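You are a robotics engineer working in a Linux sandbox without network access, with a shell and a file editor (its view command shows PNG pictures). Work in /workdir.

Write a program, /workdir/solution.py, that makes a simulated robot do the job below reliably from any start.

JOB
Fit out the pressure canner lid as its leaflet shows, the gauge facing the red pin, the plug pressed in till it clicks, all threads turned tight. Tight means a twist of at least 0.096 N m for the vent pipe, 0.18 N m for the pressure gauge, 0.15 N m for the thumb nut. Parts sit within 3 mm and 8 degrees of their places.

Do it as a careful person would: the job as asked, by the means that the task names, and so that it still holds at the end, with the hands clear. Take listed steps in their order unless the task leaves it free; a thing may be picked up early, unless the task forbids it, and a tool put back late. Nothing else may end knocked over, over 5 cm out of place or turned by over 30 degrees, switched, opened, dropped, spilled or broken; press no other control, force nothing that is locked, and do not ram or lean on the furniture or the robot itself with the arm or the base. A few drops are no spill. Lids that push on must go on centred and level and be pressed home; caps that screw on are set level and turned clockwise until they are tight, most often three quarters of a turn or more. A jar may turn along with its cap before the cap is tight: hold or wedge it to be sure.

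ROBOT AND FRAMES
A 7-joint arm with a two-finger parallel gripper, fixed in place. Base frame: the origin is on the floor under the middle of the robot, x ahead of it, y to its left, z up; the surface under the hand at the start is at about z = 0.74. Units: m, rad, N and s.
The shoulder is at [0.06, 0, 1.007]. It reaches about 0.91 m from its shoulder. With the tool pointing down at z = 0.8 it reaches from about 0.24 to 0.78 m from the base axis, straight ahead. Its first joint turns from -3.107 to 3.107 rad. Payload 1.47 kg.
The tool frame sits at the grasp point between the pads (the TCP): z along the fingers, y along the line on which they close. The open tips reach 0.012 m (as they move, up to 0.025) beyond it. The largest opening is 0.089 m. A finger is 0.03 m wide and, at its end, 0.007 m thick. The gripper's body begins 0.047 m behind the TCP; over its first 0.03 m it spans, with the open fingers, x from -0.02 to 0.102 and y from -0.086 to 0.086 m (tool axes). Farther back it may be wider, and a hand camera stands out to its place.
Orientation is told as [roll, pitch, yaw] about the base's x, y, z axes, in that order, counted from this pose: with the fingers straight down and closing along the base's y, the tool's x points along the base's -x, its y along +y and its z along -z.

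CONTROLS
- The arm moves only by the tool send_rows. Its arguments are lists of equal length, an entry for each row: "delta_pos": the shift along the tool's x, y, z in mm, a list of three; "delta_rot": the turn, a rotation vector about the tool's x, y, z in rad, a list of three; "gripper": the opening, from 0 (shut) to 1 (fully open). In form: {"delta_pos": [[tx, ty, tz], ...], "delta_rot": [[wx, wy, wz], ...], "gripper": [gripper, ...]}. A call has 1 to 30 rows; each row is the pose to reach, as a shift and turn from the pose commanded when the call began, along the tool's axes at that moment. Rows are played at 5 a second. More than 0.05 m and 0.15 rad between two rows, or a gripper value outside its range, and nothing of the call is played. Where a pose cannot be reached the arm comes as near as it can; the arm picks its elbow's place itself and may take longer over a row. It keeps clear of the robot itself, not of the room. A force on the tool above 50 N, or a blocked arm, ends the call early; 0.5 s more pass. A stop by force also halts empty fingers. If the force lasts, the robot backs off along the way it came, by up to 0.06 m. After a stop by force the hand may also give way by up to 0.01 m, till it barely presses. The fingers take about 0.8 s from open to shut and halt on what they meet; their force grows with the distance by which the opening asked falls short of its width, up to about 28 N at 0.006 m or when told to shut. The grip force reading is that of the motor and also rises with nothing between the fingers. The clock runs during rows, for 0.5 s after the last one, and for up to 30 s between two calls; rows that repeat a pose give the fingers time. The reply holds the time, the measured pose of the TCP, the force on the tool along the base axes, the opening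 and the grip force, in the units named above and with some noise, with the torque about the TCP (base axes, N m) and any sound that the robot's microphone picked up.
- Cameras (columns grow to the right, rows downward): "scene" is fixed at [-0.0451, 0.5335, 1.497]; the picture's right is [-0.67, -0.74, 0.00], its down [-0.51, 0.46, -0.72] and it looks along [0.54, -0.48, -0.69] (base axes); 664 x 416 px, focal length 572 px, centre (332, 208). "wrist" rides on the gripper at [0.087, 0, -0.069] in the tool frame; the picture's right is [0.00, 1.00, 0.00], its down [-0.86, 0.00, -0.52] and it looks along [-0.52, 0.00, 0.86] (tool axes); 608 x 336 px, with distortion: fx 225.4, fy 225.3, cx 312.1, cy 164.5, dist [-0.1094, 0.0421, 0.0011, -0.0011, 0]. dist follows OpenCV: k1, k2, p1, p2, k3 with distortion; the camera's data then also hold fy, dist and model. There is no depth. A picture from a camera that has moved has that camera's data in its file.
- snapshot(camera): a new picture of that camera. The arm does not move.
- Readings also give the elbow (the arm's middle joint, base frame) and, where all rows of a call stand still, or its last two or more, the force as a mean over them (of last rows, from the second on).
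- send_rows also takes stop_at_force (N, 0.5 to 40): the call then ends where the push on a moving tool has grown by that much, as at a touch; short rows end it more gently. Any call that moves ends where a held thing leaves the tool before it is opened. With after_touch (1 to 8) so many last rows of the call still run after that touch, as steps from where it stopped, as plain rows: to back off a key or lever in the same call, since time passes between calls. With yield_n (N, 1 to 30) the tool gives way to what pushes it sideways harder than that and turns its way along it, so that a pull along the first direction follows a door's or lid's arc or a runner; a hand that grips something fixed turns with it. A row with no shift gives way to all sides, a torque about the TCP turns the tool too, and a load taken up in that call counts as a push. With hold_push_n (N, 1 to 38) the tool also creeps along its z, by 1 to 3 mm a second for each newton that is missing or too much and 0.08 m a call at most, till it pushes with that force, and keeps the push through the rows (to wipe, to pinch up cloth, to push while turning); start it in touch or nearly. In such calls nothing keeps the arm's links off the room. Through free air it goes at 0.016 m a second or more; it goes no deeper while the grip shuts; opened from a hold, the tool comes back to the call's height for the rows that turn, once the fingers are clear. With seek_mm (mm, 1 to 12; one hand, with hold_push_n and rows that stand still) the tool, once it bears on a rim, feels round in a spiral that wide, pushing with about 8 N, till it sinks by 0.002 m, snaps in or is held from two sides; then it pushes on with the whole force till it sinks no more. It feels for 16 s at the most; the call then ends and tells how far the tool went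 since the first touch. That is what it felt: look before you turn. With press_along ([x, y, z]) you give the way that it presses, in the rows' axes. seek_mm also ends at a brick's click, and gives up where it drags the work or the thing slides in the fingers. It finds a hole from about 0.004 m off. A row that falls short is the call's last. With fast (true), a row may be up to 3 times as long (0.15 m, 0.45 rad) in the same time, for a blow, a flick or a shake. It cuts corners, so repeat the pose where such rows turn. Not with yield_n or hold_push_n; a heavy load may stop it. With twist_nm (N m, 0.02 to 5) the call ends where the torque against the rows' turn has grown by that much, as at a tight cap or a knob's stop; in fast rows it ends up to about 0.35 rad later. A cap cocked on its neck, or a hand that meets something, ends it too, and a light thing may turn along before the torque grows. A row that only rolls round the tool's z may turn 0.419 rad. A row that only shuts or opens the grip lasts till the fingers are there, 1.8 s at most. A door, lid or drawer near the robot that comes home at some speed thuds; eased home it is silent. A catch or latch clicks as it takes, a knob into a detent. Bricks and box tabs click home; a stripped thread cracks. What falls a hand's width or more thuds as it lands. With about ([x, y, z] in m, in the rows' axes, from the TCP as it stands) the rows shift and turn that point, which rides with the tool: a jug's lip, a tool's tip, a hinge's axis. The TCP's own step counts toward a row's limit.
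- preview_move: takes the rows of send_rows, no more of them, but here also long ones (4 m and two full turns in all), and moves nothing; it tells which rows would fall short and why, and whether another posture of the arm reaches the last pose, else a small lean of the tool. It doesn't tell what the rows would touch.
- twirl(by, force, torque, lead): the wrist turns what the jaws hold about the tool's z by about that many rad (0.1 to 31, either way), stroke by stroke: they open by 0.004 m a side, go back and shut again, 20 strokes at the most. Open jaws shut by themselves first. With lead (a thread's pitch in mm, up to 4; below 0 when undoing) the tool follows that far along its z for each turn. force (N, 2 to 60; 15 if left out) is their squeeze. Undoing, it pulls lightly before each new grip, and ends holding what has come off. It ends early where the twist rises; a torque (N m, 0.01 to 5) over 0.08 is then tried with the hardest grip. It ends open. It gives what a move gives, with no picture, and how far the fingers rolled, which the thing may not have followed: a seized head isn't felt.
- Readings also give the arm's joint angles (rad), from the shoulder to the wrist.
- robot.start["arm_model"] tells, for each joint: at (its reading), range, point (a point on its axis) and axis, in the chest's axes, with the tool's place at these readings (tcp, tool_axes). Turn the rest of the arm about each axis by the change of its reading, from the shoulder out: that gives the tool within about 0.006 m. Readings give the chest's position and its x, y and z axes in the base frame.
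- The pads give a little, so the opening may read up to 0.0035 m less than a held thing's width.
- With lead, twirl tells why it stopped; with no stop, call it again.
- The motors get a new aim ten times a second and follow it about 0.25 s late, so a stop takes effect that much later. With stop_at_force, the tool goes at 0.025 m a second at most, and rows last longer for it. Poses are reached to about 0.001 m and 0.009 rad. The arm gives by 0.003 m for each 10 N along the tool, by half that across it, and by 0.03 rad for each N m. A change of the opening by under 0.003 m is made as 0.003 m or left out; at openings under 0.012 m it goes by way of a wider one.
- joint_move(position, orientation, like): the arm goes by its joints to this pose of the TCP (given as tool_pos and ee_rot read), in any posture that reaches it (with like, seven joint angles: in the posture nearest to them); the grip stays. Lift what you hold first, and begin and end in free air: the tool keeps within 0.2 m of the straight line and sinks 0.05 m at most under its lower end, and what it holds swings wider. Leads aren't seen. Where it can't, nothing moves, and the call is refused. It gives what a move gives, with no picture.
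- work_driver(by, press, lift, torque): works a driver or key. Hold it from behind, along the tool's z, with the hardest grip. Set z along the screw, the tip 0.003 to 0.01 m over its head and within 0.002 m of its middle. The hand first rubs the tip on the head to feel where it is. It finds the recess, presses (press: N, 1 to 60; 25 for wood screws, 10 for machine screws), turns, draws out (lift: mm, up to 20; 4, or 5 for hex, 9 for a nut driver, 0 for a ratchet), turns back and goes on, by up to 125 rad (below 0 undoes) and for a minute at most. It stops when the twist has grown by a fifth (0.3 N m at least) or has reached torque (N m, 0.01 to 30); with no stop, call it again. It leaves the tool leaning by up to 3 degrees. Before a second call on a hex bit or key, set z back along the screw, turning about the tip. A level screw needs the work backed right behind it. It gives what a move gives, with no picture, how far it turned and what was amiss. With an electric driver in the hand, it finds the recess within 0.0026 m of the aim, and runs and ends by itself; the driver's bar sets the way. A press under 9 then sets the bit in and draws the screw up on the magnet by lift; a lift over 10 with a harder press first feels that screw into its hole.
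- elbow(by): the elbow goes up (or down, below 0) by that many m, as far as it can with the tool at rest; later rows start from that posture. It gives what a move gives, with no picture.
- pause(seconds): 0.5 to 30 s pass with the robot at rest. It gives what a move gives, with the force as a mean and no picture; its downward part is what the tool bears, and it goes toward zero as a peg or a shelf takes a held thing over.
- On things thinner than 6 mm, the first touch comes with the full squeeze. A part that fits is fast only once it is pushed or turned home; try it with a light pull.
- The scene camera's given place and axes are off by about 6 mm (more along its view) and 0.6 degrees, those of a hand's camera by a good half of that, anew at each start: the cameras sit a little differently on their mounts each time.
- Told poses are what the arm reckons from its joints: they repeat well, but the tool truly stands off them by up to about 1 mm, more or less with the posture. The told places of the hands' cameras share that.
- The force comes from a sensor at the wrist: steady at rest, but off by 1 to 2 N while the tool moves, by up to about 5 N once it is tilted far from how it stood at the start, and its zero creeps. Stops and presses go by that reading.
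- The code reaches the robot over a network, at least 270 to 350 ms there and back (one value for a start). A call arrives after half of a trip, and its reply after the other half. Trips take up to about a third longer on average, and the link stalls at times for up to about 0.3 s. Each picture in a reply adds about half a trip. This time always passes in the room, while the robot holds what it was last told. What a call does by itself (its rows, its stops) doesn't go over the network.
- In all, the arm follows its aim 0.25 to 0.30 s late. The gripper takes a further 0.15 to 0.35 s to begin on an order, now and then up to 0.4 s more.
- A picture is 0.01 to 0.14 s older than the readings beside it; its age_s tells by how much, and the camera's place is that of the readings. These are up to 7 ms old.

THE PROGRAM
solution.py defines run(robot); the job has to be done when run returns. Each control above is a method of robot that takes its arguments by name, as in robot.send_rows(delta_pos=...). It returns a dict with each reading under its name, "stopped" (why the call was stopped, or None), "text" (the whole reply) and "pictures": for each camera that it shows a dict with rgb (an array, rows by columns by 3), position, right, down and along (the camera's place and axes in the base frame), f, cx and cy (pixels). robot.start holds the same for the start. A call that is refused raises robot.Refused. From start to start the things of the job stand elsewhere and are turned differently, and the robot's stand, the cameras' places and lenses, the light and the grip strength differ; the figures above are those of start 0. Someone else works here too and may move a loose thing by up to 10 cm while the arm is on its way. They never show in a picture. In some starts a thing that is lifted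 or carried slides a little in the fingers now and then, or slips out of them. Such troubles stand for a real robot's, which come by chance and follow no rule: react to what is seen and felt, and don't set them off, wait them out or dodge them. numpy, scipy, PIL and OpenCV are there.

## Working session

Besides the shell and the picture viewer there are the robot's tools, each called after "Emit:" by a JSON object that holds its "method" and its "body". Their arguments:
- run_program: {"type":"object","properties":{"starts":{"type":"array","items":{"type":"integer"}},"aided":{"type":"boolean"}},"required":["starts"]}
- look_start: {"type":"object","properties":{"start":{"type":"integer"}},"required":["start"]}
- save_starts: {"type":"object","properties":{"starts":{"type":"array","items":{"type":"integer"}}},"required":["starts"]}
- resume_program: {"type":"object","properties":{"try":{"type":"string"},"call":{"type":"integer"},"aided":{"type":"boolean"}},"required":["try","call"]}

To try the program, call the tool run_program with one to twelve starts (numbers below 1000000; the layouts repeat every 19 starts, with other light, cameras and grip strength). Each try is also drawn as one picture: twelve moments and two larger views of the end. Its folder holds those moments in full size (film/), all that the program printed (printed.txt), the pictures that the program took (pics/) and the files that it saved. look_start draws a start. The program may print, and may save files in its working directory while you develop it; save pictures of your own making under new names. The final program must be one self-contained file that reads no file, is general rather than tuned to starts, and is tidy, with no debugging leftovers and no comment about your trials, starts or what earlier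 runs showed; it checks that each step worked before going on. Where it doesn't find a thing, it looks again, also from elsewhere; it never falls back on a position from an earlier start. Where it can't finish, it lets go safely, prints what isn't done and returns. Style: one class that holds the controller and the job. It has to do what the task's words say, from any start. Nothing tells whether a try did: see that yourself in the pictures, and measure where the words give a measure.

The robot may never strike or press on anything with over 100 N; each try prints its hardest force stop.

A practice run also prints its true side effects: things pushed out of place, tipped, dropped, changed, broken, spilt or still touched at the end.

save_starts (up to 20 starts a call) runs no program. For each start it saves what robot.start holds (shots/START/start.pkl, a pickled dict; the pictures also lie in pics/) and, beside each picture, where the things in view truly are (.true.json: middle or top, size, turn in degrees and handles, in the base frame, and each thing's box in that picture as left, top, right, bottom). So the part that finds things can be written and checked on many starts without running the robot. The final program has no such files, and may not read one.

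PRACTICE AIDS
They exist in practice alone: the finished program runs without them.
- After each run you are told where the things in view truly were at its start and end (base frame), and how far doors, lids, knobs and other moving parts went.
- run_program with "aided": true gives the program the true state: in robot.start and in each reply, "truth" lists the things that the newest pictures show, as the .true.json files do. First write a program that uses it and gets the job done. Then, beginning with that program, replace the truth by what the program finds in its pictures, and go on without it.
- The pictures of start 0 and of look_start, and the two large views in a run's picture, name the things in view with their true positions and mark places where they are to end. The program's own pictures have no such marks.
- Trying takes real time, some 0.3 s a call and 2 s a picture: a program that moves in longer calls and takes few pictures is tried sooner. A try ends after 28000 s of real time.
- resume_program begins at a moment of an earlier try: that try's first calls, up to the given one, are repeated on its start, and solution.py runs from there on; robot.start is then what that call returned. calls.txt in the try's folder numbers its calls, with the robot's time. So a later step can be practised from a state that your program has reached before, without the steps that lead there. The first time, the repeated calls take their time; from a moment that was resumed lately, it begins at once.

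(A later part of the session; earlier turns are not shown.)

```bash
cd /workdir && cat src/c_vision.py src/c2_finding.py
```

```text
# ---------------------------------------------------------------- pictures

# For TABLE ... GREY: the usual log(red / green), log(blue / green) and log brightness against the table, and their spread.
TONES = np.array([[-0.11, -0.16, -0.1], [0.25, -0.33, 0], [0.22, -0.95, -0.1],
                  [0.9, -0.1, -0.2], [0, -0.03, -0.9], [0.01, -0.02, 0.25]], np.float32)
SPREADS = np.array([[0.025, 0.03, 0.4], [0.06, 0.11, 0.5], [0.11, 0.22, 0.5],
                    [0.22, 0.1, 0.5], [0.045, 0.06, 0.33], [0.03, 0.035, 0.38]], np.float32)
EDGE_SPACING = {"lid": 5, "board": 5, "leaflet": 8}


def logs_of(rgb):
    return np.log(cv2.GaussianBlur(rgb.astype(np.float32), (0, 0), 0.9) + 10)


def tones_of(logs):
    return np.dstack([logs[..., 0] - logs[..., 1], logs[..., 2] - logs[..., 1], logs.mean(2)])


def colour_cast(rgb):
    """How far the camera shifts the tint of the table, which is the least red of the large things in view."""
    tints = tones_of(logs_of(rgb))[::2, ::2, :2].reshape(-1, 2)
    middle = np.median(tints[tints[:, 0] < np.percentile(tints[:, 0], 8)], axis=0)
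    for _ in range(6):
        middle = np.median(tints[np.linalg.norm(tints - middle, axis=1) < 0.06], axis=0)
    return middle - TONES[TABLE, :2]


def colour_shares(rgb, tint):
    """Each pixel's share of each colour. A channel that is clipped may truly be as bright as the colour would have it."""
    logs, offs = logs_of(rgb), []
    clipped = np.clip((np.exp(logs) - 250) / 12, 0, 1)
    for tone in TONES + np.float32([*tint, 0]):
        expected = logs[..., 2:] + np.float32([tone[0], 0, tone[1]]) - tone[1]
        offs.append(tones_of(logs + clipped * np.maximum(expected - logs, 0)) - tone)
    table = (np.linalg.norm(offs[TABLE][..., :2], axis=2) < 0.05) * (1 - clipped[..., 2]) + 1e-3
    light = cv2.blur(table * offs[TABLE][..., 2], (121, 121)) / cv2.blur(table, (121, 121)) + TONES[TABLE, 2]
    odds = np.dstack([(1 + (((off - light[..., None] * np.float32(UP)) / spread) ** 2).sum(2) / 5) ** -4 / spread.prod()
                      for off, spread in zip(offs, SPREADS)])
    shares = odds / odds.sum(2, keepdims=True)
    return np.dstack([shares, shares[..., BLACK] + 0.6 * shares[..., GREY]])


def read_view(picture, tint, mount=np.eye(4), hand=()):
    """A picture with its camera and its colours."""
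    told = shift(*picture["position"])
    told[:3, :3] = np.transpose([picture["right"], picture["down"], picture["along"]])
    return SimpleNamespace(told=told, camera=told @ mount, hand=hand, shares=colour_shares(picture["rgb"], tint),
                           rgb=cv2.GaussianBlur(picture["rgb"].astype(np.float32), (0, 0), 0.6),
                           focal=np.array([picture["f"], picture.get("fy", picture["f"])]),
                           centre=np.array([picture["cx"], picture["cy"]]), lens=picture.get("dist", [0] * 5))


def project(view, points):
    """The pixels at which points appear, and which of them are in the picture."""
    local = apply(inverse(view.camera), points)
    depth = np.maximum(local[..., 2], 1e-3)
    x, y = local[..., 0] / depth, local[..., 1] / depth
    (k1, k2, p1, p2, k3), square = view.lens, x * x + y * y
    bend = 1 + square * (k1 + square * (k2 + square * k3))
    pixels = np.stack([x * bend + 2 * p1 * x * y + p2 * (square + 2 * x * x),
                       y * bend + 2 * p2 * x * y + p1 * (square + 2 * y * y)], -1) * view.focal + view.centre
    inside = (square < 4) & np.all((pixels > 1) & (pixels < np.array(view.rgb.shape[1::-1]) - 2), axis=-1)
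    return pixels.astype(np.float32), inside


def sample(image, pixels):
    return cv2.remap(image, pixels, None, cv2.INTER_LINEAR)


def hidden(eye, points, things, hand=()):
    """Which of the points lie behind one of the things, or behind the fingers."""
    depth, ray = cast(hand, eye, points)[0], points.mean(0) - eye
    for name, pose in things.items():
        kind, back = kind_of(name), inverse(pose)
        offset = apply(pose, MIDDLES[kind]) - eye
        if np.linalg.norm(offset - np.clip(offset @ ray / (ray @ ray), 0, 1) * ray) < RADII[kind] + np.ptp(points, axis=0).max():
            depth = np.minimum(depth, cast(SHAPES[kind], apply(back, eye), apply(back, points))[0])
    return depth < 0.995


def nearest(views, point, count):
    """The views that show a point from nearest by."""
    views = [view for view in views
             if project(view, point[None])[1][0] and not hidden(view.camera[:3, 3], point[None], {}, view.hand)[0]]
    return sorted(views, key=lambda view: np.linalg.norm(view.camera[:3, 3] - point))[:count]


def find_edges(view, kind, pose, reach, things=None, creases=False):
    """Looks across each edge of a shape for that edge in the picture, up to so many pixels away."""
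    eye = view.camera[:3, 3]
    points, across, behind, ahead = outline(SHAPES[kind], pose, eye, EDGE_SPACING.get(kind, 1.5) * MM)
    keep = project(view, points)[1] & ((behind != ahead) | creases & (behind != ANY))
    keep &= ~hidden(eye, points, things or {}, view.hand)
    if not keep.any():
        return None
    points, across, behind, ahead = points[keep], across[keep], behind[keep], ahead[keep]
    before_lid = hidden(eye, points + 0.1 * unit(points - eye), {"lid": things["lid"]} if "lid" in (things or {}) else {})
    pixel = np.linalg.norm(points - eye, axis=1) / view.focal[0]
    steps = np.arange(-2 * reach - 4, 2 * reach + 5) / 2
    pixels = project(view, points[:, None] + steps[:, None] * (pixel[:, None] * across)[:, None])[0]
    rgb, shares, rows = sample(view.rgb, pixels), sample(view.shares, pixels), np.arange(len(points))
    slope = np.linalg.norm(rgb[:, 2:] - rgb[:, :-2], axis=2) / (rgb[:, 4:-4].mean((1, 2))[:, None] + 20)

    def agreement(colour, other, span):
        own, foreign = (shares[rows, span, np.minimum(c, GLOSS)] for c in (colour, other))
        foreign[before_lid & (other == GREY)] = 0
        return np.where((colour == ANY)[:, None], 1 - 0.8 * foreign, 0.1 + 0.9 * own)

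    likely = agreement(behind, ahead, slice(0, -8)) * agreement(ahead, behind, slice(8, None))
    left, middle, right = slope[:, 2:-4], slope[:, 3:-3], slope[:, 4:-2]
    strength = likely * middle / (middle + 0.08) * (middle >= np.maximum(left, right))
    best = (strength * np.exp(-0.5 * (steps[4:-4] / reach) ** 2)).argmax(1)
    left, middle, right = left[rows, best], middle[rows, best], right[rows, best]
    miss = steps[4 + best] + np.clip(0.25 * (right - left) / np.maximum(2 * middle - left - right, 1e-6), -0.25, 0.25)
    return SimpleNamespace(points=points, across=across, pixel=pixel, miss=miss, strength=strength[rows, best],
                           colours=np.minimum(behind, ahead))


def pull(edges, centre):
    """By how many pixels a shift, and a turn about the centre, move each edge across itself."""
    return np.hstack([edges.across, np.cross(edges.points - centre, edges.across)]) / edges.pixel[:, None]


def best_step(slopes, found, reach, leeway, strayed=0.0):
    """The robust least-squares step that brings edges to where they were found, without straying far."""
    miss, strength = (np.concatenate([getattr(edges, key) for edges in found]) for key in ("miss", "strength"))
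    step = np.zeros(len(leeway))
    for scale in (reach, reach / 2, reach / 4, reach / 4):
        weights = strength ** 2 / (1 + ((miss - slopes @ step) / (scale + 0.1)) ** 2)
        stiffness = slopes.T * weights @ slopes + np.diag(leeway ** -2.0)
        step = np.linalg.solve(stiffness, slopes.T * weights @ miss - strayed / leeway ** 2)
    return step


def nudged(pose, step, centre):
    return shift(*centre + step[:3]) @ turn(*step[3:]) @ shift(*-centre) @ pose


FLAT, LEVEL, FREE = np.eye(6)[[0, 1, 5]], np.eye(6)[[0, 1, 2, 5]], np.eye(6)


def fit(views, kind, pose, freedom, reaches=(5, 4, 3, 2, 2), leeway=(3 * MM, 0.1), **options):
    """Moves a shape onto its edges in the views; returns its pose and how well its edges are then matched (0 to 1)."""
    leeway, strayed = np.abs(freedom) @ np.repeat(leeway, 3), np.zeros(len(freedom))
    for reach in reaches:
        centre = apply(pose, MIDDLES[kind])
        found = [edges for edges in (find_edges(view, kind, pose, reach, **options) for view in views) if edges]
        if not found:
            return pose, 0.0
        slopes = np.vstack([pull(edges, centre) for edges in found]) @ freedom.T
        step = best_step(slopes, found, reach, leeway, strayed)
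        pose, strayed = nudged(pose, step @ freedom, centre), strayed + step
    miss, strength = (np.concatenate([getattr(edges, key) for edges in found]) for key in ("miss", "strength"))
    return pose, float(np.mean(strength * np.exp(-0.5 * ((miss - slopes @ step) / 0.8) ** 2)))


def calibrate(views, lid, reaches=(12, 10, 8, 6, 4, 3, 2, 2, 2)):
    """Finds how the camera truly sits on the hand, as that which makes all views of the lid agree."""
    mount = np.eye(4)
    for reach in reaches:
        found, slopes = [], []
        for view in views:
            edges = find_edges(view, "lid", lid, reach)
            if edges:
                axes = np.kron(np.eye(2), view.camera[:3, :3])
                found.append(edges)
                slopes.append(np.hstack([pull(edges, lid[:3, 3]) @ FLAT.T, -pull(edges, view.camera[:3, 3]) @ axes]))
        step = best_step(np.vstack(slopes), found, reach, np.array([5 * MM, 5 * MM, 0.1] + [4 * MM] * 3 + [0.015] * 3))
        lid, mount = nudged(lid, step[:3] @ FLAT, lid[:3, 3]), mount @ shift(*step[3:6]) @ turn(*step[6:])
        for view in views:
            view.camera = view.told @ mount
    return mount, lid


# ---------------------------------------------------------------- finding things

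VOXEL = 3 * MM


def spot_lid(view):
    """The middle of the large grey disc that the table surrounds, and how plainly it shows (0 to 1)."""
    x, y = np.meshgrid(*[np.arange(-1, 1, 0.004)] * 2)
    plane = np.dstack([x, y, np.full_like(x, TABLE_TOP + 0.015)])
    pixels, inside = project(view, plane)
    shares = sample(view.shares, pixels) * inside[..., None]
    radius = 0.004 * np.hypot(*np.mgrid[-42:43, -42:43])
    disc, surround = radius < 0.125, (radius > 0.135) & (radius < 0.165)
    score = (cv2.filter2D(shares[..., GREY] + shares[..., BLACK], -1, disc / disc.sum())
             * cv2.filter2D(shares[..., TABLE], -1, surround / surround.sum()))
    return plane.reshape(-1, 3)[score.argmax()] - 0.015 * UP, score.max()


def orient_lid(view, middle, yaws):
    """The lid's pose, near this middle and at one of these yaws, at which its three bores and its brass stud show best."""
    offsets = np.mgrid[-12:13:2, -12:13:2, :1].reshape(3, -1).T * MM
    marks = np.array([[*PLUG_AT, 46], [*VENT_AT, 46], [*LOCK_AT, 46], [*GAUGE_AT, 53]]) * MM
    poses = [shift(*middle) @ turn(z=yaw) for yaw in yaws]
    shares = cv2.GaussianBlur(view.shares, (0, 0), 1.5)
    scores = []
    for pose in poses:
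        seen = sample(shares, project(view, apply(pose, marks) + offsets[:, None])[0])
        scores.append((1 - seen[:, :3, GREY]).sum(1) + 2 * seen[:, 3, BRASS])
    yaw, offset = np.unravel_index(np.argmax(scores), np.shape(scores))
    return shift(*offsets[offset]) @ poses[yaw]


def covered(view, solids, pose=np.eye(4)):
    """The pixels of a view that these solids fill."""
    height, width = view.rgb.shape[:2]
    pixels = np.mgrid[1.5:height:4, 1.5:width:4][::-1].reshape(2, -1).T
    rays = cv2.undistortPoints(((pixels - view.centre) / view.focal)[:, None], np.eye(3), np.array(view.lens, float))[:, 0]
    camera = inverse(pose) @ view.camera
    depth = cast(solids, camera[:3, 3], apply(camera, np.c_[rays, np.ones(len(rays))]))[0]
    return cv2.resize(np.isfinite(depth).reshape(height // 4, -1).astype(np.float32), (width, height)) > 0.1


def fuse(views, frame, low, high, lid):
    """Divides a box into voxels, each with the mean colour shares that the views show for it."""
    counts = np.ceil((np.array(high) - low) / VOXEL).astype(int)
    points = apply(frame, low + VOXEL * np.indices(counts).transpose(1, 2, 3, 0)).astype(np.float32)
    total, weights = np.zeros((*counts, ANY), np.float32), np.full(counts, 4, np.float32)
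    for view in views:
        shares, grey = view.shares.copy(), view.rgb.mean(2)
        on_lid = covered(view, SHAPES["lid"][:3], lid) & (grey < 1.25 * cv2.medianBlur(grey.astype(np.uint8), 61))
        shares[on_lid, TABLE] += shares[on_lid, GREY]
        shares[on_lid, GREY], shares[on_lid, GLOSS] = 0, shares[on_lid, BLACK]
        shares[covered(view, view.hand)] = 0
        pixels, inside = project(view, points.reshape(counts[0], -1, 3))
        seen = sample(shares, pixels).reshape(total.shape)
        weight = inside.reshape(counts) / ((points - view.camera[:3, 3].astype(np.float32)) ** 2).sum(3)
        total += seen * weight[..., None]
        weights += seen[..., :GLOSS].sum(3) * weight
    shares = total / weights[..., None]
    return SimpleNamespace(frame=frame, points=points, shares=shares)


def table_outline(volume):
    """The rectangle round the table's top, as far as the voxels hold it."""
    top = minimum_filter(volume.shares[:, :, 0, TABLE], 3) > 0.6
    return cv2.convexHull(cv2.boxPoints(cv2.minAreaRect(volume.points[top, 0, :2] / MM)))[:, 0] * MM


def inset(table, points):
    """How far inside the table's outline the points lie."""
    inward = unit(np.roll(table, -1, 0) - table)[:, ::-1] * [-1, 1]
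    return (points[..., :2] @ inward.T - (table * inward).sum(1)).min(-1)


def stencil(kind, attitude):
    """Voxels on the top of a shape, which should show its colours, and voxels around it, which should not."""
    surface = apply(attitude, SKINS[kind])
    reach = int(np.abs(surface[:, :2]).max() / VOXEL) + 4
    cells = np.mgrid[-reach:reach + 1, -reach:reach + 1, :1].reshape(3, -1).T
    back = inverse(attitude)
    depth, colours = cast(SHAPES[kind], apply(back, 10 * UP), apply(back, cells * VOXEL), back[:3, 2])
    cells[:, 2] = np.round(10 * (1 - np.minimum(depth, 1.1)) / VOXEL - 0.3)
    own = colours != ANY
    distance, source = distance_transform_edt(~own.reshape(2 * reach + 1, -1), return_indices=True)
    source, around = np.ravel_multi_index(source, distance.shape).ravel(), (distance.ravel() > 1) & (distance.ravel() < 3.1)
    cells[:, 2], colours = cells[source, 2], colours[source]
    weights = np.zeros(len(cells))
    for colour in np.unique(colours):
        inner, outer = own & (colours == colour), around & (colours == colour)
        weights += (inner / inner.sum() - outer / max(outer.sum(), 1)) * np.sqrt(inner.sum())
    picks = np.flatnonzero(weights)
    picks = picks[::len(picks) // 250 + 1]
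    return cells[picks], colours[picks], weights[picks] / weights[picks].clip(0).sum()


def attitudes(kind):
    """The ways in which a shape may rest, at all turns about the vertical that look different."""
    for tilt, roll, yaws in RESTING[kind]:
        for yaw in yaws:
            yield turn(z=np.radians(yaw)) @ turn(y=np.radians(tilt)) @ turn(z=np.radians(roll))


ONCE, HALF, ROUND = [0], range(0, 180, 15), range(0, 360, 20)
RESTING = {
    "board": [(0, 0, range(0, 180, 5))],
    "rest": [(0, 0, range(0, 180, 15))],
    "handle": [(0, 0, HALF), (180, 0, HALF), (90, 0, ROUND), (35, 90, ROUND)],
    "nut": [(0, 0, ONCE), (180, 0, ONCE), (90, 0, ROUND)],
    "plug": [(0, 0, ONCE), (180, 0, ONCE), (90, 0, ROUND), (55, 0, ROUND)],
    "pin": [(0, 0, ONCE), (180, 0, ONCE), (90, 0, ROUND), (70, 0, ROUND)],
    "vent pipe": [(0, 0, ONCE), (90, 0, ROUND), (63, 0, ROUND), (107, 0, ROUND)],
    "regulator": [(0, 0, ONCE), (180, 0, ONCE), (104, 0, ROUND)],
    "ring": [(0, 0, ONCE)],
    "washer": [(0, 0, ONCE)],
    "gauge": [(0, 0, ROUND), (90, 0, ROUND), (90, 180, ROUND), (70, 0, ROUND), (110, 0, ROUND)],
}
STENCILS = {kind: [(attitude, *stencil(kind, attitude)) for attitude in attitudes(kind)] for kind in RESTING}


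def guesses(volume, kind, things, table):
    """Poses at which a shape rests on something and matches the colours of the voxels, best first."""
    floors, feet = floors_of(volume, things), volume.points[:, :, :1]
    past_leaflet, beside_leaflet, _ = np.moveaxis(apply(inverse(things["leaflet"]), feet), -1, 0)
    on_table = (inset(table, feet) > -0.012) & ((past_leaflet < 0) | (np.abs(beside_leaflet) > 0.21))
    counts, found = np.array(volume.points.shape[:3]), []
    strides = ANY * np.array([counts[1] * counts[2], counts[2], 1])
    shares, showing = volume.shares.reshape(-1), {}
    for attitude, cells, colours, weights in STENCILS[kind]:
        anchor = np.argmin(np.abs(cells[:, :2]).sum(1) + 1000 * (weights < weights.max()))
        if colours[anchor] not in showing:
            showing[colours[anchor]] = np.argwhere((volume.shares[..., colours[anchor]] > 0.4) & on_table)
        spots = showing[colours[anchor]] - cells[anchor]
        spots = spots[np.all((spots[:, :2] >= 0) & (spots[:, :2] < counts[:2]), axis=1)]
        points = volume.points[0, 0, 0] + VOXEL * spots @ volume.frame[:3, :3].T
        bottom = points[:, 2] + apply(attitude, SKINS[kind])[:, 2].min()
        resting = (bottom > floors[0][spots[:, 0], spots[:, 1]] - VOXEL) & (bottom < floors[1][spots[:, 0], spots[:, 1]] + VOXEL)
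        spots, points = spots[resting], points[resting]
        scores = shares.take((spots @ strides)[:, None] + (cells @ strides + colours), mode="clip") @ weights
        for _ in range(3):
            if len(scores):
                best = scores.argmax()
                pose = volume.frame @ attitude
                pose[:3, 3] = points[best]
                found.append((scores[best], pose))
                apart = np.linalg.norm(points - points[best], axis=1) > 0.015
                scores, points = scores[apart], points[apart]
    return sorted(found, key=lambda guess: -guess[0])


def gap_to(points, things):
    """How far the points stay from the table and from these things; below zero where they are inside."""
    gaps = [points[:, 2].min() - TABLE_TOP]
    points = np.vstack([points, (points[::4] + points.mean(0)) / 2])
    for name, pose in things.items():
        local = apply(inverse(pose), points)
        if np.linalg.norm(local - MIDDLES[kind_of(name)], axis=1).min() > RADII[kind_of(name)] + 0.01:
            continue
        gaps += [(body.normals @ local.T - body.offsets[:, None]).max(0).min()
                 for body in SHAPES[kind_of(name)] if body.colour != ANY]
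    return min(gaps)


def floors_of(volume, things):
    """The lowest and the highest ground near each column of voxels."""
    feet = volume.points[:, :, 0].reshape(-1, 3) * [1, 1, 0]
    height = np.full(len(feet), TABLE_TOP)
    for name in set(things) & {"lid", "board", "rest", "handle"}:
        back = inverse(things[name])
        depth = cast(SHAPES[name][:3], apply(back, feet.mean(0) + 100 * UP), apply(back, feet + TABLE_TOP * UP))[0]
        height = np.maximum(height, TABLE_TOP + 100 * (1 - depth))
    height = height.reshape(volume.points.shape[:2])
    return minimum_filter(height, 15), maximum_filter(height, 15)


def settle(views, kind, pose, things):
    """Fits a shape near a guessed pose, level or leaning; the match counts less if it then floats or sinks in."""
    level = fit(views, kind, pose, LEVEL, (8, 6, 4, 3, 2), things=things)
    leaning = fit(views, kind, level[0], FREE, (5, 4, 3, 2, 2), things=things)
    options = []
    for pose, match in (level, (leaning[0], 0.9 * leaning[1])):
        gap = gap_to(apply(pose, SKINS[kind]), things)
        afloat, raised = max(gap - 2 * MM, -gap - 1 * MM, 0), shift(z=-gap) @ pose
        if gap < 0 and gap_to(apply(raised, SKINS[kind]), things) > -0.2 * MM:
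            pose = raised
        options.append((pose, match * np.exp(-(afloat / (3 * MM)) ** 2)))
    return max(options, key=lambda option: option[1])


def locate(views, volume, kind, things, table, tries=7):
    """Where a shape rests among the things already known, and how well that matches the views (0 to 1)."""
    best, tried = (None, 0.0), []
    for likeness, pose in guesses(volume, kind, things, table):
        middle = apply(pose, MIDDLES[kind])
        if len(tried) == tries or likeness < 0.15:
            break
        tries_here = sum(np.linalg.norm(middle - other) < 0.03 for other in tried)
        if tries_here > 4 or gap_to(apply(pose, SKINS[kind]), things) < -5 * MM:
            continue
        tried.append(middle)
        pose, match = settle(nearest(views, middle, 4), kind, pose, things)
        best = max(best, (pose, match * np.sqrt(likeness)), key=lambda option: option[1])
    return best


def laid(kind, attitude, spot, yaw):
    """The pose in which a part of this attitude, turned by the yaw, has its middle over a spot and just touches it."""
    points = apply(attitude, SKINS[kind])
    return shift(*spot) @ turn(z=yaw) @ shift(*-apply(attitude, MIDDLES[kind])[:2], -points[:, 2].min()) @ attitude


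def reconsider(views, kind, pose, things):
    """Tries every way of resting at the place of a pose; returns the pose that matches best, and its match."""
    middle, options = apply(pose, MIDDLES[kind]), []
    views, floor = nearest(views, middle, 4), apply(pose, SKINS[kind])[:, 2].min()
    for attitude in attitudes(kind):
        options.append(fit(views, kind, laid(kind, attitude, [*middle[:2], floor], 0), LEVEL, (6, 4, 2), things=things))
    trials = [pose] + [trial for trial, _ in sorted(options, key=lambda option: -option[1])[:3]]
    return max((settle(views, kind, trial, things) for trial in trials), key=lambda option: option[1])


def print_on(views, gauge):
    """Above zero where the views show the dial's fine dark print on the gauge's front, below zero where it is on its back."""
    x, y = np.mgrid[-21.5:22, -21.5:22] * MM
    evidence = 0.0
    for view, side in itertools.product(views, (1, -1)):
        face = apply(gauge @ DIAL, np.dstack([x, y, np.full_like(x, side * 0.01)]))
        facing = side * gauge[:3, 0] @ unit(view.camera[:3, 3] - face.mean((0, 1)))
        grey = sample(view.rgb, project(view, face)[0]).mean(2)
        detail = cv2.morphologyEx(grey, cv2.MORPH_BLACKHAT, np.ones((7, 7))) / (grey + 10)
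        evidence += side * max(facing - 0.2, 0) * (detail[np.hypot(x, y) < 0.017].mean() - 0.035)
    return evidence
```

```bash
cd /workdir && cat src/d_motion.py src/b_arm.py
```

```text
class Setback(Exception):
    """A step didn't work; it may be tried again."""


class CannerFitter:
    """Moves the robot, keeps track of where things are, and does the job step by step."""

    def __init__(self, robot):
        self.robot = robot
        self.reading = robot.start
        self.arm = read_arm(robot.start)
        self.opening = FULL_OPENING
        self.tint = None
        self.mount = np.eye(4)
        self.poses = {}
        self.traces = {}
        self.table = None
        self.clutter = np.zeros((0, 3))
        self.held = None
        self.clicked = False
        self.failed = []
        self.parked = []
        self.stances = None
        self.done = []

    # ------------------------------------------------------------ moving

    @property
    def tool(self):
        pose = shift(*self.reading["tool_pos"])
        pose[:3, :3] = Rotation.from_euler("xyz", self.reading["ee_rot"]).as_matrix() * [-1, 1, -1]
        return pose

    @property
    def joints(self):
        return np.array(self.reading["joint angles"])

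    def note(self, reading):
        """Keeps a reading, and notices a click, or that the fingers have lost what they held."""
        self.reading = reading
        self.clicked = self.clicked or any(sound in str(reading.get("heard")) for sound in ("snap", "click"))
        if self.held and (reading["grip_width"] < self.held.width - 2.5 * MM or "left the tool" in (reading["stopped"] or "")):
            name, pose, self.held = self.held.name, self.tool @ self.held.pose, None
            place = self.on_seat(name, pose)
            self.lose(name, pose)
            if place.off < 0.012:
                self.poses[name] = self.seat_pose(name, SEATS[name].entry, place.yaw)
            raise Setback(f"the {name} slipped out of the fingers")

    def lose(self, name, pose):
        """Forgets where a part is, but for the place near which it is to be sought."""
        self.poses.pop(name, None)
        self.traces[name] = np.array([*apply(pose, MIDDLES[kind_of(name)])[:2], TABLE_TOP + 0.025])

    def follow(self, poses, **guards):
        """Moves the tool through these poses, a row for each; tells whether it went all the way."""
        moves = [inverse(self.tool) @ pose for pose in poses]
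        self.note(self.robot.send_rows(delta_pos=[(move[:3, 3] / MM).tolist() for move in moves],
                                       delta_rot=[rotation_vector(move).tolist() for move in moves],
                                       gripper=[self.opening / FULL_OPENING] * len(moves), **guards))
        return not self.reading["stopped"] and np.linalg.norm((self.tool - poses[-1])[:3, 3]) < 6 * MM

    def glide(self, goal, step=0.02, turn_step=0.1, rest=0, **guards):
        """Moves the tool along a straight line, and rests there for some rows; tells whether it went all the way."""
        start, move = self.tool, inverse(self.tool) @ goal
        offset, spin = move[:3, 3], rotation_vector(move)
        rows = int(np.clip(np.ceil(max(np.linalg.norm(offset) / step, np.linalg.norm(spin) / turn_step)), 1, 30 - rest))
        shares = np.minimum(np.arange(1, rows + rest + 1) / rows, 1)
        return self.follow([start @ shift(*share * offset) @ turn(*share * spin) for share in shares], **guards)

    def aim(self, part):
        """Brings the held part finely to a pose. The joints stick over short steps, so each try comes round in a loop."""
        side = unit(np.cross(UP, part[:3, 3]))
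        self.glide(part @ inverse(self.held.pose), step=0.005)
        for attempt in range(5):
            miss = (self.tool @ self.held.pose - part)[:3, 3]
            if attempt and np.linalg.norm(miss[:2]) < 0.3 * MM:
                return
            goal = shift(*0.2 * miss) @ part @ inverse(self.held.pose)
            self.follow([shift(*(aside * side + above * UP) * MM) @ goal for aside, above in AIMING_LOOP])

    def rise(self, height):
        self.glide(shift(z=height) @ self.tool, step=0.008)

    def grip(self, opening):
        if abs(opening - self.opening) > MM:
            self.opening = min(opening, FULL_OPENING)
            self.glide(self.tool, rest=2)
        return self.reading["grip_width"]

    def things(self, *except_for):
        return {name: pose for name, pose in self.poses.items() if name not in except_for}

    def obstacles(self, *except_for):
        points = [apply(pose, SKINS[kind_of(name)]) for name, pose in self.things(*except_for).items()]
        return np.vstack([self.clutter, apply(self.poses["leaflet"], WALL), *points])

    def arm_is_clear(self, joints, points):
        places = chain(self.arm, joints)[1]
        balls = places[5] + np.linspace(0, 1, 6)[:, None] * (places[3] - places[5])
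        points = points[points[:, 2] > balls[:, 2].min() - 0.075]
        return balls[:, 2].min() > TABLE_TOP + 0.075 and not (np.linalg.norm(points[:, None] - balls, axis=2) < 0.075).any()

    def path_is_clear(self, start, end, points, margin):
        width = self.reading["grip_width"]
        bodies = [(np.eye(4), hand_boxes(width, width))]
        if self.held:
            load = SKINS[kind_of(self.held.name)]
            bodies.append((self.held.pose, np.array([[load.min(0), load.max(0)]])))
        for joints in np.linspace(start, end, int(np.abs(end - start).max() / 0.05) + 3)[1:]:
            tool = chain(self.arm, joints)[0]
            gap = min(clearance(tool @ pose, boxes, points) for pose, boxes in bodies)
            if gap < margin or not self.arm_is_clear(joints, points):
                return False
        return True

    def swing(self, goal, joints):
        """Moves by the joints to a pose, in halves where the robot won't do it in one go."""
        angles = Rotation.from_matrix(goal[:3, :3] * [-1, 1, -1]).as_euler("xyz")
        try:
            self.note(self.robot.joint_move(position=goal[:3, 3].tolist(), orientation=angles.tolist(), like=joints.tolist()))
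        except self.robot.Refused:
            halfway = (self.joints + joints) / 2
            return (np.abs(joints - halfway).max() > 0.2
                    and self.swing(chain(self.arm, halfway)[0], halfway) and self.swing(goal, joints))
        return not self.reading["stopped"]

    def way_out(self, pose, joints, points):
        """For a pose beside the leaflet, one in front of it that a clear straight line leads to; else the pose itself."""
        lid = self.poses["lid"]
        along, across, _ = apply(inverse(lid), pose[:3, 3])
        ways = itertools.product((6 * MM, 0.1 * MM), (0, 0.04), (0.06, 0.02, 0.1)) if along > 0.06 else ()
        for margin, aside, rise in ways:
            move, steps = lid[:3, :3] @ [-along, aside * np.sign(across), rise], [joints]
            for share in np.linspace(0, 1, 7)[1:]:
                steps.append(solve(self.arm, shift(*share * move) @ pose, steps[-1], spare=0))
                if steps[-1] is None or not self.path_is_clear(*steps[-2:], points, margin):
                    break
            else:
                return shift(*move) @ pose, steps[-1]
        return pose, joints

    def arch(self, start, end, points):
        """The lowest clear way up, over and down between two poses with their postures: its two top corners, or None."""
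        for rise in (0, 0.02, 0.04, 0.06, 0.09, 0.14, 0.2, 0.28):
            height = min(start[0][2, 3], end[0][2, 3]) + rise
            up, over = aloft(self.arm, *start, height), aloft(self.arm, *end, height)
            if (self.path_is_clear(up[1], over[1], points, 10 * MM)
                    and (np.allclose(up[0][:2], start[0][:2]) or self.path_is_clear(start[1], up[1], points, 0.1 * MM))
                    and (over[0] is end[0] or self.path_is_clear(over[1], end[1], points, 0.1 * MM))):
                return up, over
        return None

    def travel(self, goal, joints):
        """Goes to a pose by a clear way, if need be round the front of the leaflet; tells whether it got there."""
        points, here = self.obstacles(), self.tool
        start, end = (here, self.joints), (goal, joints)
        corners = self.arch(start, end, points)
        if not corners:
            start, end = self.way_out(*start, points), self.way_out(*end, points)
            corners = self.arch(start, end, points)
        if not corners:
            return False
        for pose in (start[0], corners[0][0]):
            if pose is not here and not self.glide(pose) and self.reading["stopped"]:
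                return False
            here = pose
        return self.swing(*corners[1]) and (end[0] is goal or self.glide(end[0])) and self.glide(goal, rest=1)

    # ------------------------------------------------------------ looking

    def picture(self):
        picture = self.robot.snapshot(camera="wrist")["pictures"]["wrist"]
        if self.tint is None:
            self.tint = colour_cast(picture["rgb"])
        return read_view(picture, self.tint, self.mount, finger_solids(self.tool, self.reading["grip_width"]))

    def look(self, target, distance, slant, others=(), name=None, side=np.zeros(3)):
        """Takes a picture of the target, so far off the vertical: from the given side, or from one new to the other views."""
        points, boxes = self.obstacles(), hand_boxes(FULL_OPENING, FULL_OPENING)
        sight = apply(self.poses[name], SKINS[kind_of(name)][::25]) if name else target[None] + 0.02 * UP
        options = []
        for azimuth, tilt, farther in itertools.product(YAWS[::2], np.radians([-15, 0, 15, 31, 48, 65]), (0, 0.05)):
            pose = tool_pose(target, azimuth, tilt) @ shift(*-(CAMERA_AT + (distance + farther) * CAMERA_AIM))
            ray = unit(apply(pose, CAMERA_AT) - target)
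            likeness = max((ray @ unit(view.camera[:3, 3] - target) for view in others), default=0)
            cost = 8 * max(likeness - 0.7, 0) + 1.5 * abs(np.arccos(ray[2]) - slant) - 4 * ray @ side
            options.append((cost + 0.3 * abs(tilt) + 15 * farther, pose))
        reachable = []
        for cost, pose in sorted(options, key=lambda option: option[0]):
            if len(reachable) > 8:
                break
            if clearance(pose, boxes, points) > 12 * MM:
                cost += 2 * hidden(apply(pose, CAMERA_AT), sight, self.things(name)).mean()
                reachable += [(cost + 0.15 * np.abs(joints - self.joints).max(), pose, joints)
                              for joints in postures(self.arm, pose)]
        for _, pose, joints in sorted(reachable, key=lambda option: option[0]):
            if self.travel(pose, joints):
                self.grip(FULL_OPENING)
                return [self.picture()]
        return []

    def look_around(self, target, distance, count=2, name=None, slant=0.55):
        views = []
        for _ in range(count):
            views += self.look(target, distance, slant, views, name)
        return views


# ---------------------------------------------------------------- the arm and the hand

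FULL_OPENING = 0.0888
GIVE = 0.15 * MM
CAMERA_AT, CAMERA_AIM = np.array([0.087, 0, -0.069]), np.array([-0.52, 0, 0.854])


def read_arm(start):
    model, chest = start["arm_model"], shift(*start["chest position"])
    chest[:3, :3] = np.transpose(start["chest axes"])
    tool = shift(*model["tcp"])
    tool[:3, :3] = np.transpose(model["tool_axes"])
    return SimpleNamespace(joints=np.array(model["at"]), limits=np.array(model["range"]), tool=chest @ tool,
                           points=apply(chest, model["point"]), axes=unit(np.array(model["axis"])) @ chest[:3, :3].T)


def chain(arm, joints):
    """The tool's pose at these joint angles, and each joint's place and axis."""
    pose, points, axes = np.eye(4), [], []
    for point, axis, angle in zip(arm.points, arm.axes, joints - arm.joints):
        points.append(apply(pose, point))
        axes.append(pose[:3, :3] @ axis)
        link = turn(*axis * angle)
        link[:3, 3] = point - link[:3, :3] @ point
        pose = pose @ link
    return pose @ arm.tool, np.array(points), np.array(axes)


def solve(arm, goal, seed, spare=1.0):
    """Joint angles near the seed that reach the goal with some of the arm's range to spare, or None."""
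    joints = np.array(seed, float)
    for _ in range(40):
        pose, points, axes = chain(arm, joints)
        error = np.r_[goal[:3, 3] - pose[:3, 3], 0.3 * cv2.Rodrigues(goal[:3, :3] @ pose[:3, :3].T)[0].ravel()]
        if np.linalg.norm(error) < 0.3 * MM and abs(joints[2]) < 0.02:
            joints = wrap(joints)
            free = np.minimum(joints - arm.limits[:, 0], arm.limits[:, 1] - joints).min() > 0.1 + 0.15 * spare
            bent = np.linalg.norm(points[5] - points[1]) < 0.647 - 0.012 * spare and joints[5] > 0.1 + 0.15 * spare
            return joints if free and bent else None
        slopes = np.vstack([np.cross(axes, pose[:3, 3] - points).T, 0.3 * axes.T, np.eye(7)[2]])
        step = np.linalg.solve(slopes.T @ slopes + 2e-4 * np.eye(7), slopes.T @ np.r_[error, -joints[2]])
        joints += step * 0.5 / max(0.5, np.abs(step).max())
        joints[3] = max(joints[3], 0.45 + 0.1 * spare)
    return None


def postures(arm, goal):
    """The elbow-up postures that reach the goal, one for each way of bending the wrist."""
    azimuth = bearing(goal[:3, 3] - 0.2 * goal[:3, 2] - arm.points[0])
    roll = wrap(azimuth - bearing(goal[:3, 0]))
    side = np.sign(np.cross([np.cos(azimuth), np.sin(azimuth), 0], goal[:3, 2])[2])
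    twists = (0, 1.6 * side) if goal[2, 2] > -0.75 else (0,)
    found = [solve(arm, goal, [azimuth, 0.3, 0, 1.8, twist, 1.3, roll]) for twist in twists]
    return [joints for joints in found if joints is not None]


def tip_depth(width):
    """How far the fingertips reach beyond the TCP at this opening."""
    return np.sqrt(0.055 ** 2 - (width / 2 - 0.0089) ** 2) - 0.0301


@functools.cache
def hand_boxes(width, opening):
    """Lower and upper corners of boxes round the hand, whose fingers move between the width and the opening."""
    tip, inner, outer = tip_depth(width) / MM, width / 2 / MM, opening / 2 / MM
    fingers = [[(-15, inner, tip - 14), (15, outer + 8, tip)],
               [(-16, inner, tip - 40), (16, outer + 13, tip - 14)],
               [(-22, inner, tip - 110), (22, max(outer + 44, 66), tip - 40)]]
    fingers += [[(low[0], -high[1], low[2]), (high[0], -low[1], high[2])] for low, high in fingers]
    body = [[(-29, -54, -80), (29, 54, -43)], [(-58, -54, -150), (42, 54, -78)], [(-45, -45, -290), (45, 45, -150)],
            [(25, -25, -115), (85, 25, -78)], [(69, -25, -103), (107, 25, -65)]]
    return np.array(fingers + body) * MM


def box_corners(boxes):
    picks = np.indices((2, 2, 2)).reshape(3, -1).T
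    return boxes[:, picks, np.arange(3)].reshape(-1, 3)


def box_gap(boxes, points):
    """The distance from the boxes to the nearest of the points, up to 20 mm."""
    boxes, points, limit = boxes.astype(np.float32), points.T.astype(np.float32, order="C"), 0.02
    for axis in (1, 0, 2):
        points = points[:, (points[axis] > boxes[:, 0, axis].min() - limit) & (points[axis] < boxes[:, 1, axis].max() + limit)]
    squares = sum(np.maximum(np.maximum(boxes[:, :1, axis] - points[axis], points[axis] - boxes[:, 1:, axis]), 0) ** 2
                  for axis in range(3))
    return float(np.sqrt(squares.min(initial=limit ** 2)))


def clearance(tool, boxes, points):
    """How near the boxes, which ride with the tool, come to the table or to the points."""
    return min(apply(tool, box_corners(boxes))[:, 2].min() - TABLE_TOP, box_gap(boxes, apply(inverse(tool), points)))


def aloft(arm, pose, joints, height):
    """A pose and its posture raised to this height: straight and a little toward the robot, or else by the shoulder."""
    rise = height - pose[2, 3]
    if rise < MM:
        return pose, joints
    high = shift(*rise * UP - 0.5 * max(rise - 0.05, 0) * unit(pose[:3, 3] * [1, 1, 0])) @ pose
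    raised = solve(arm, high, joints)
    if raised is None:
        raised = joints - np.eye(7)[1] * rise / np.linalg.norm(pose[:2, 3])
        high = chain(arm, raised)[0]
    return high, raised


def finger_solids(tool, width):
    """What the hand hides from its own camera."""
    return [block(*(high - low)[:2], low[2], high[2], BLACK, at=(low + high)[:2] / 2, place=tool)
            for low, high in hand_boxes(width, width)[:6] / MM]
```

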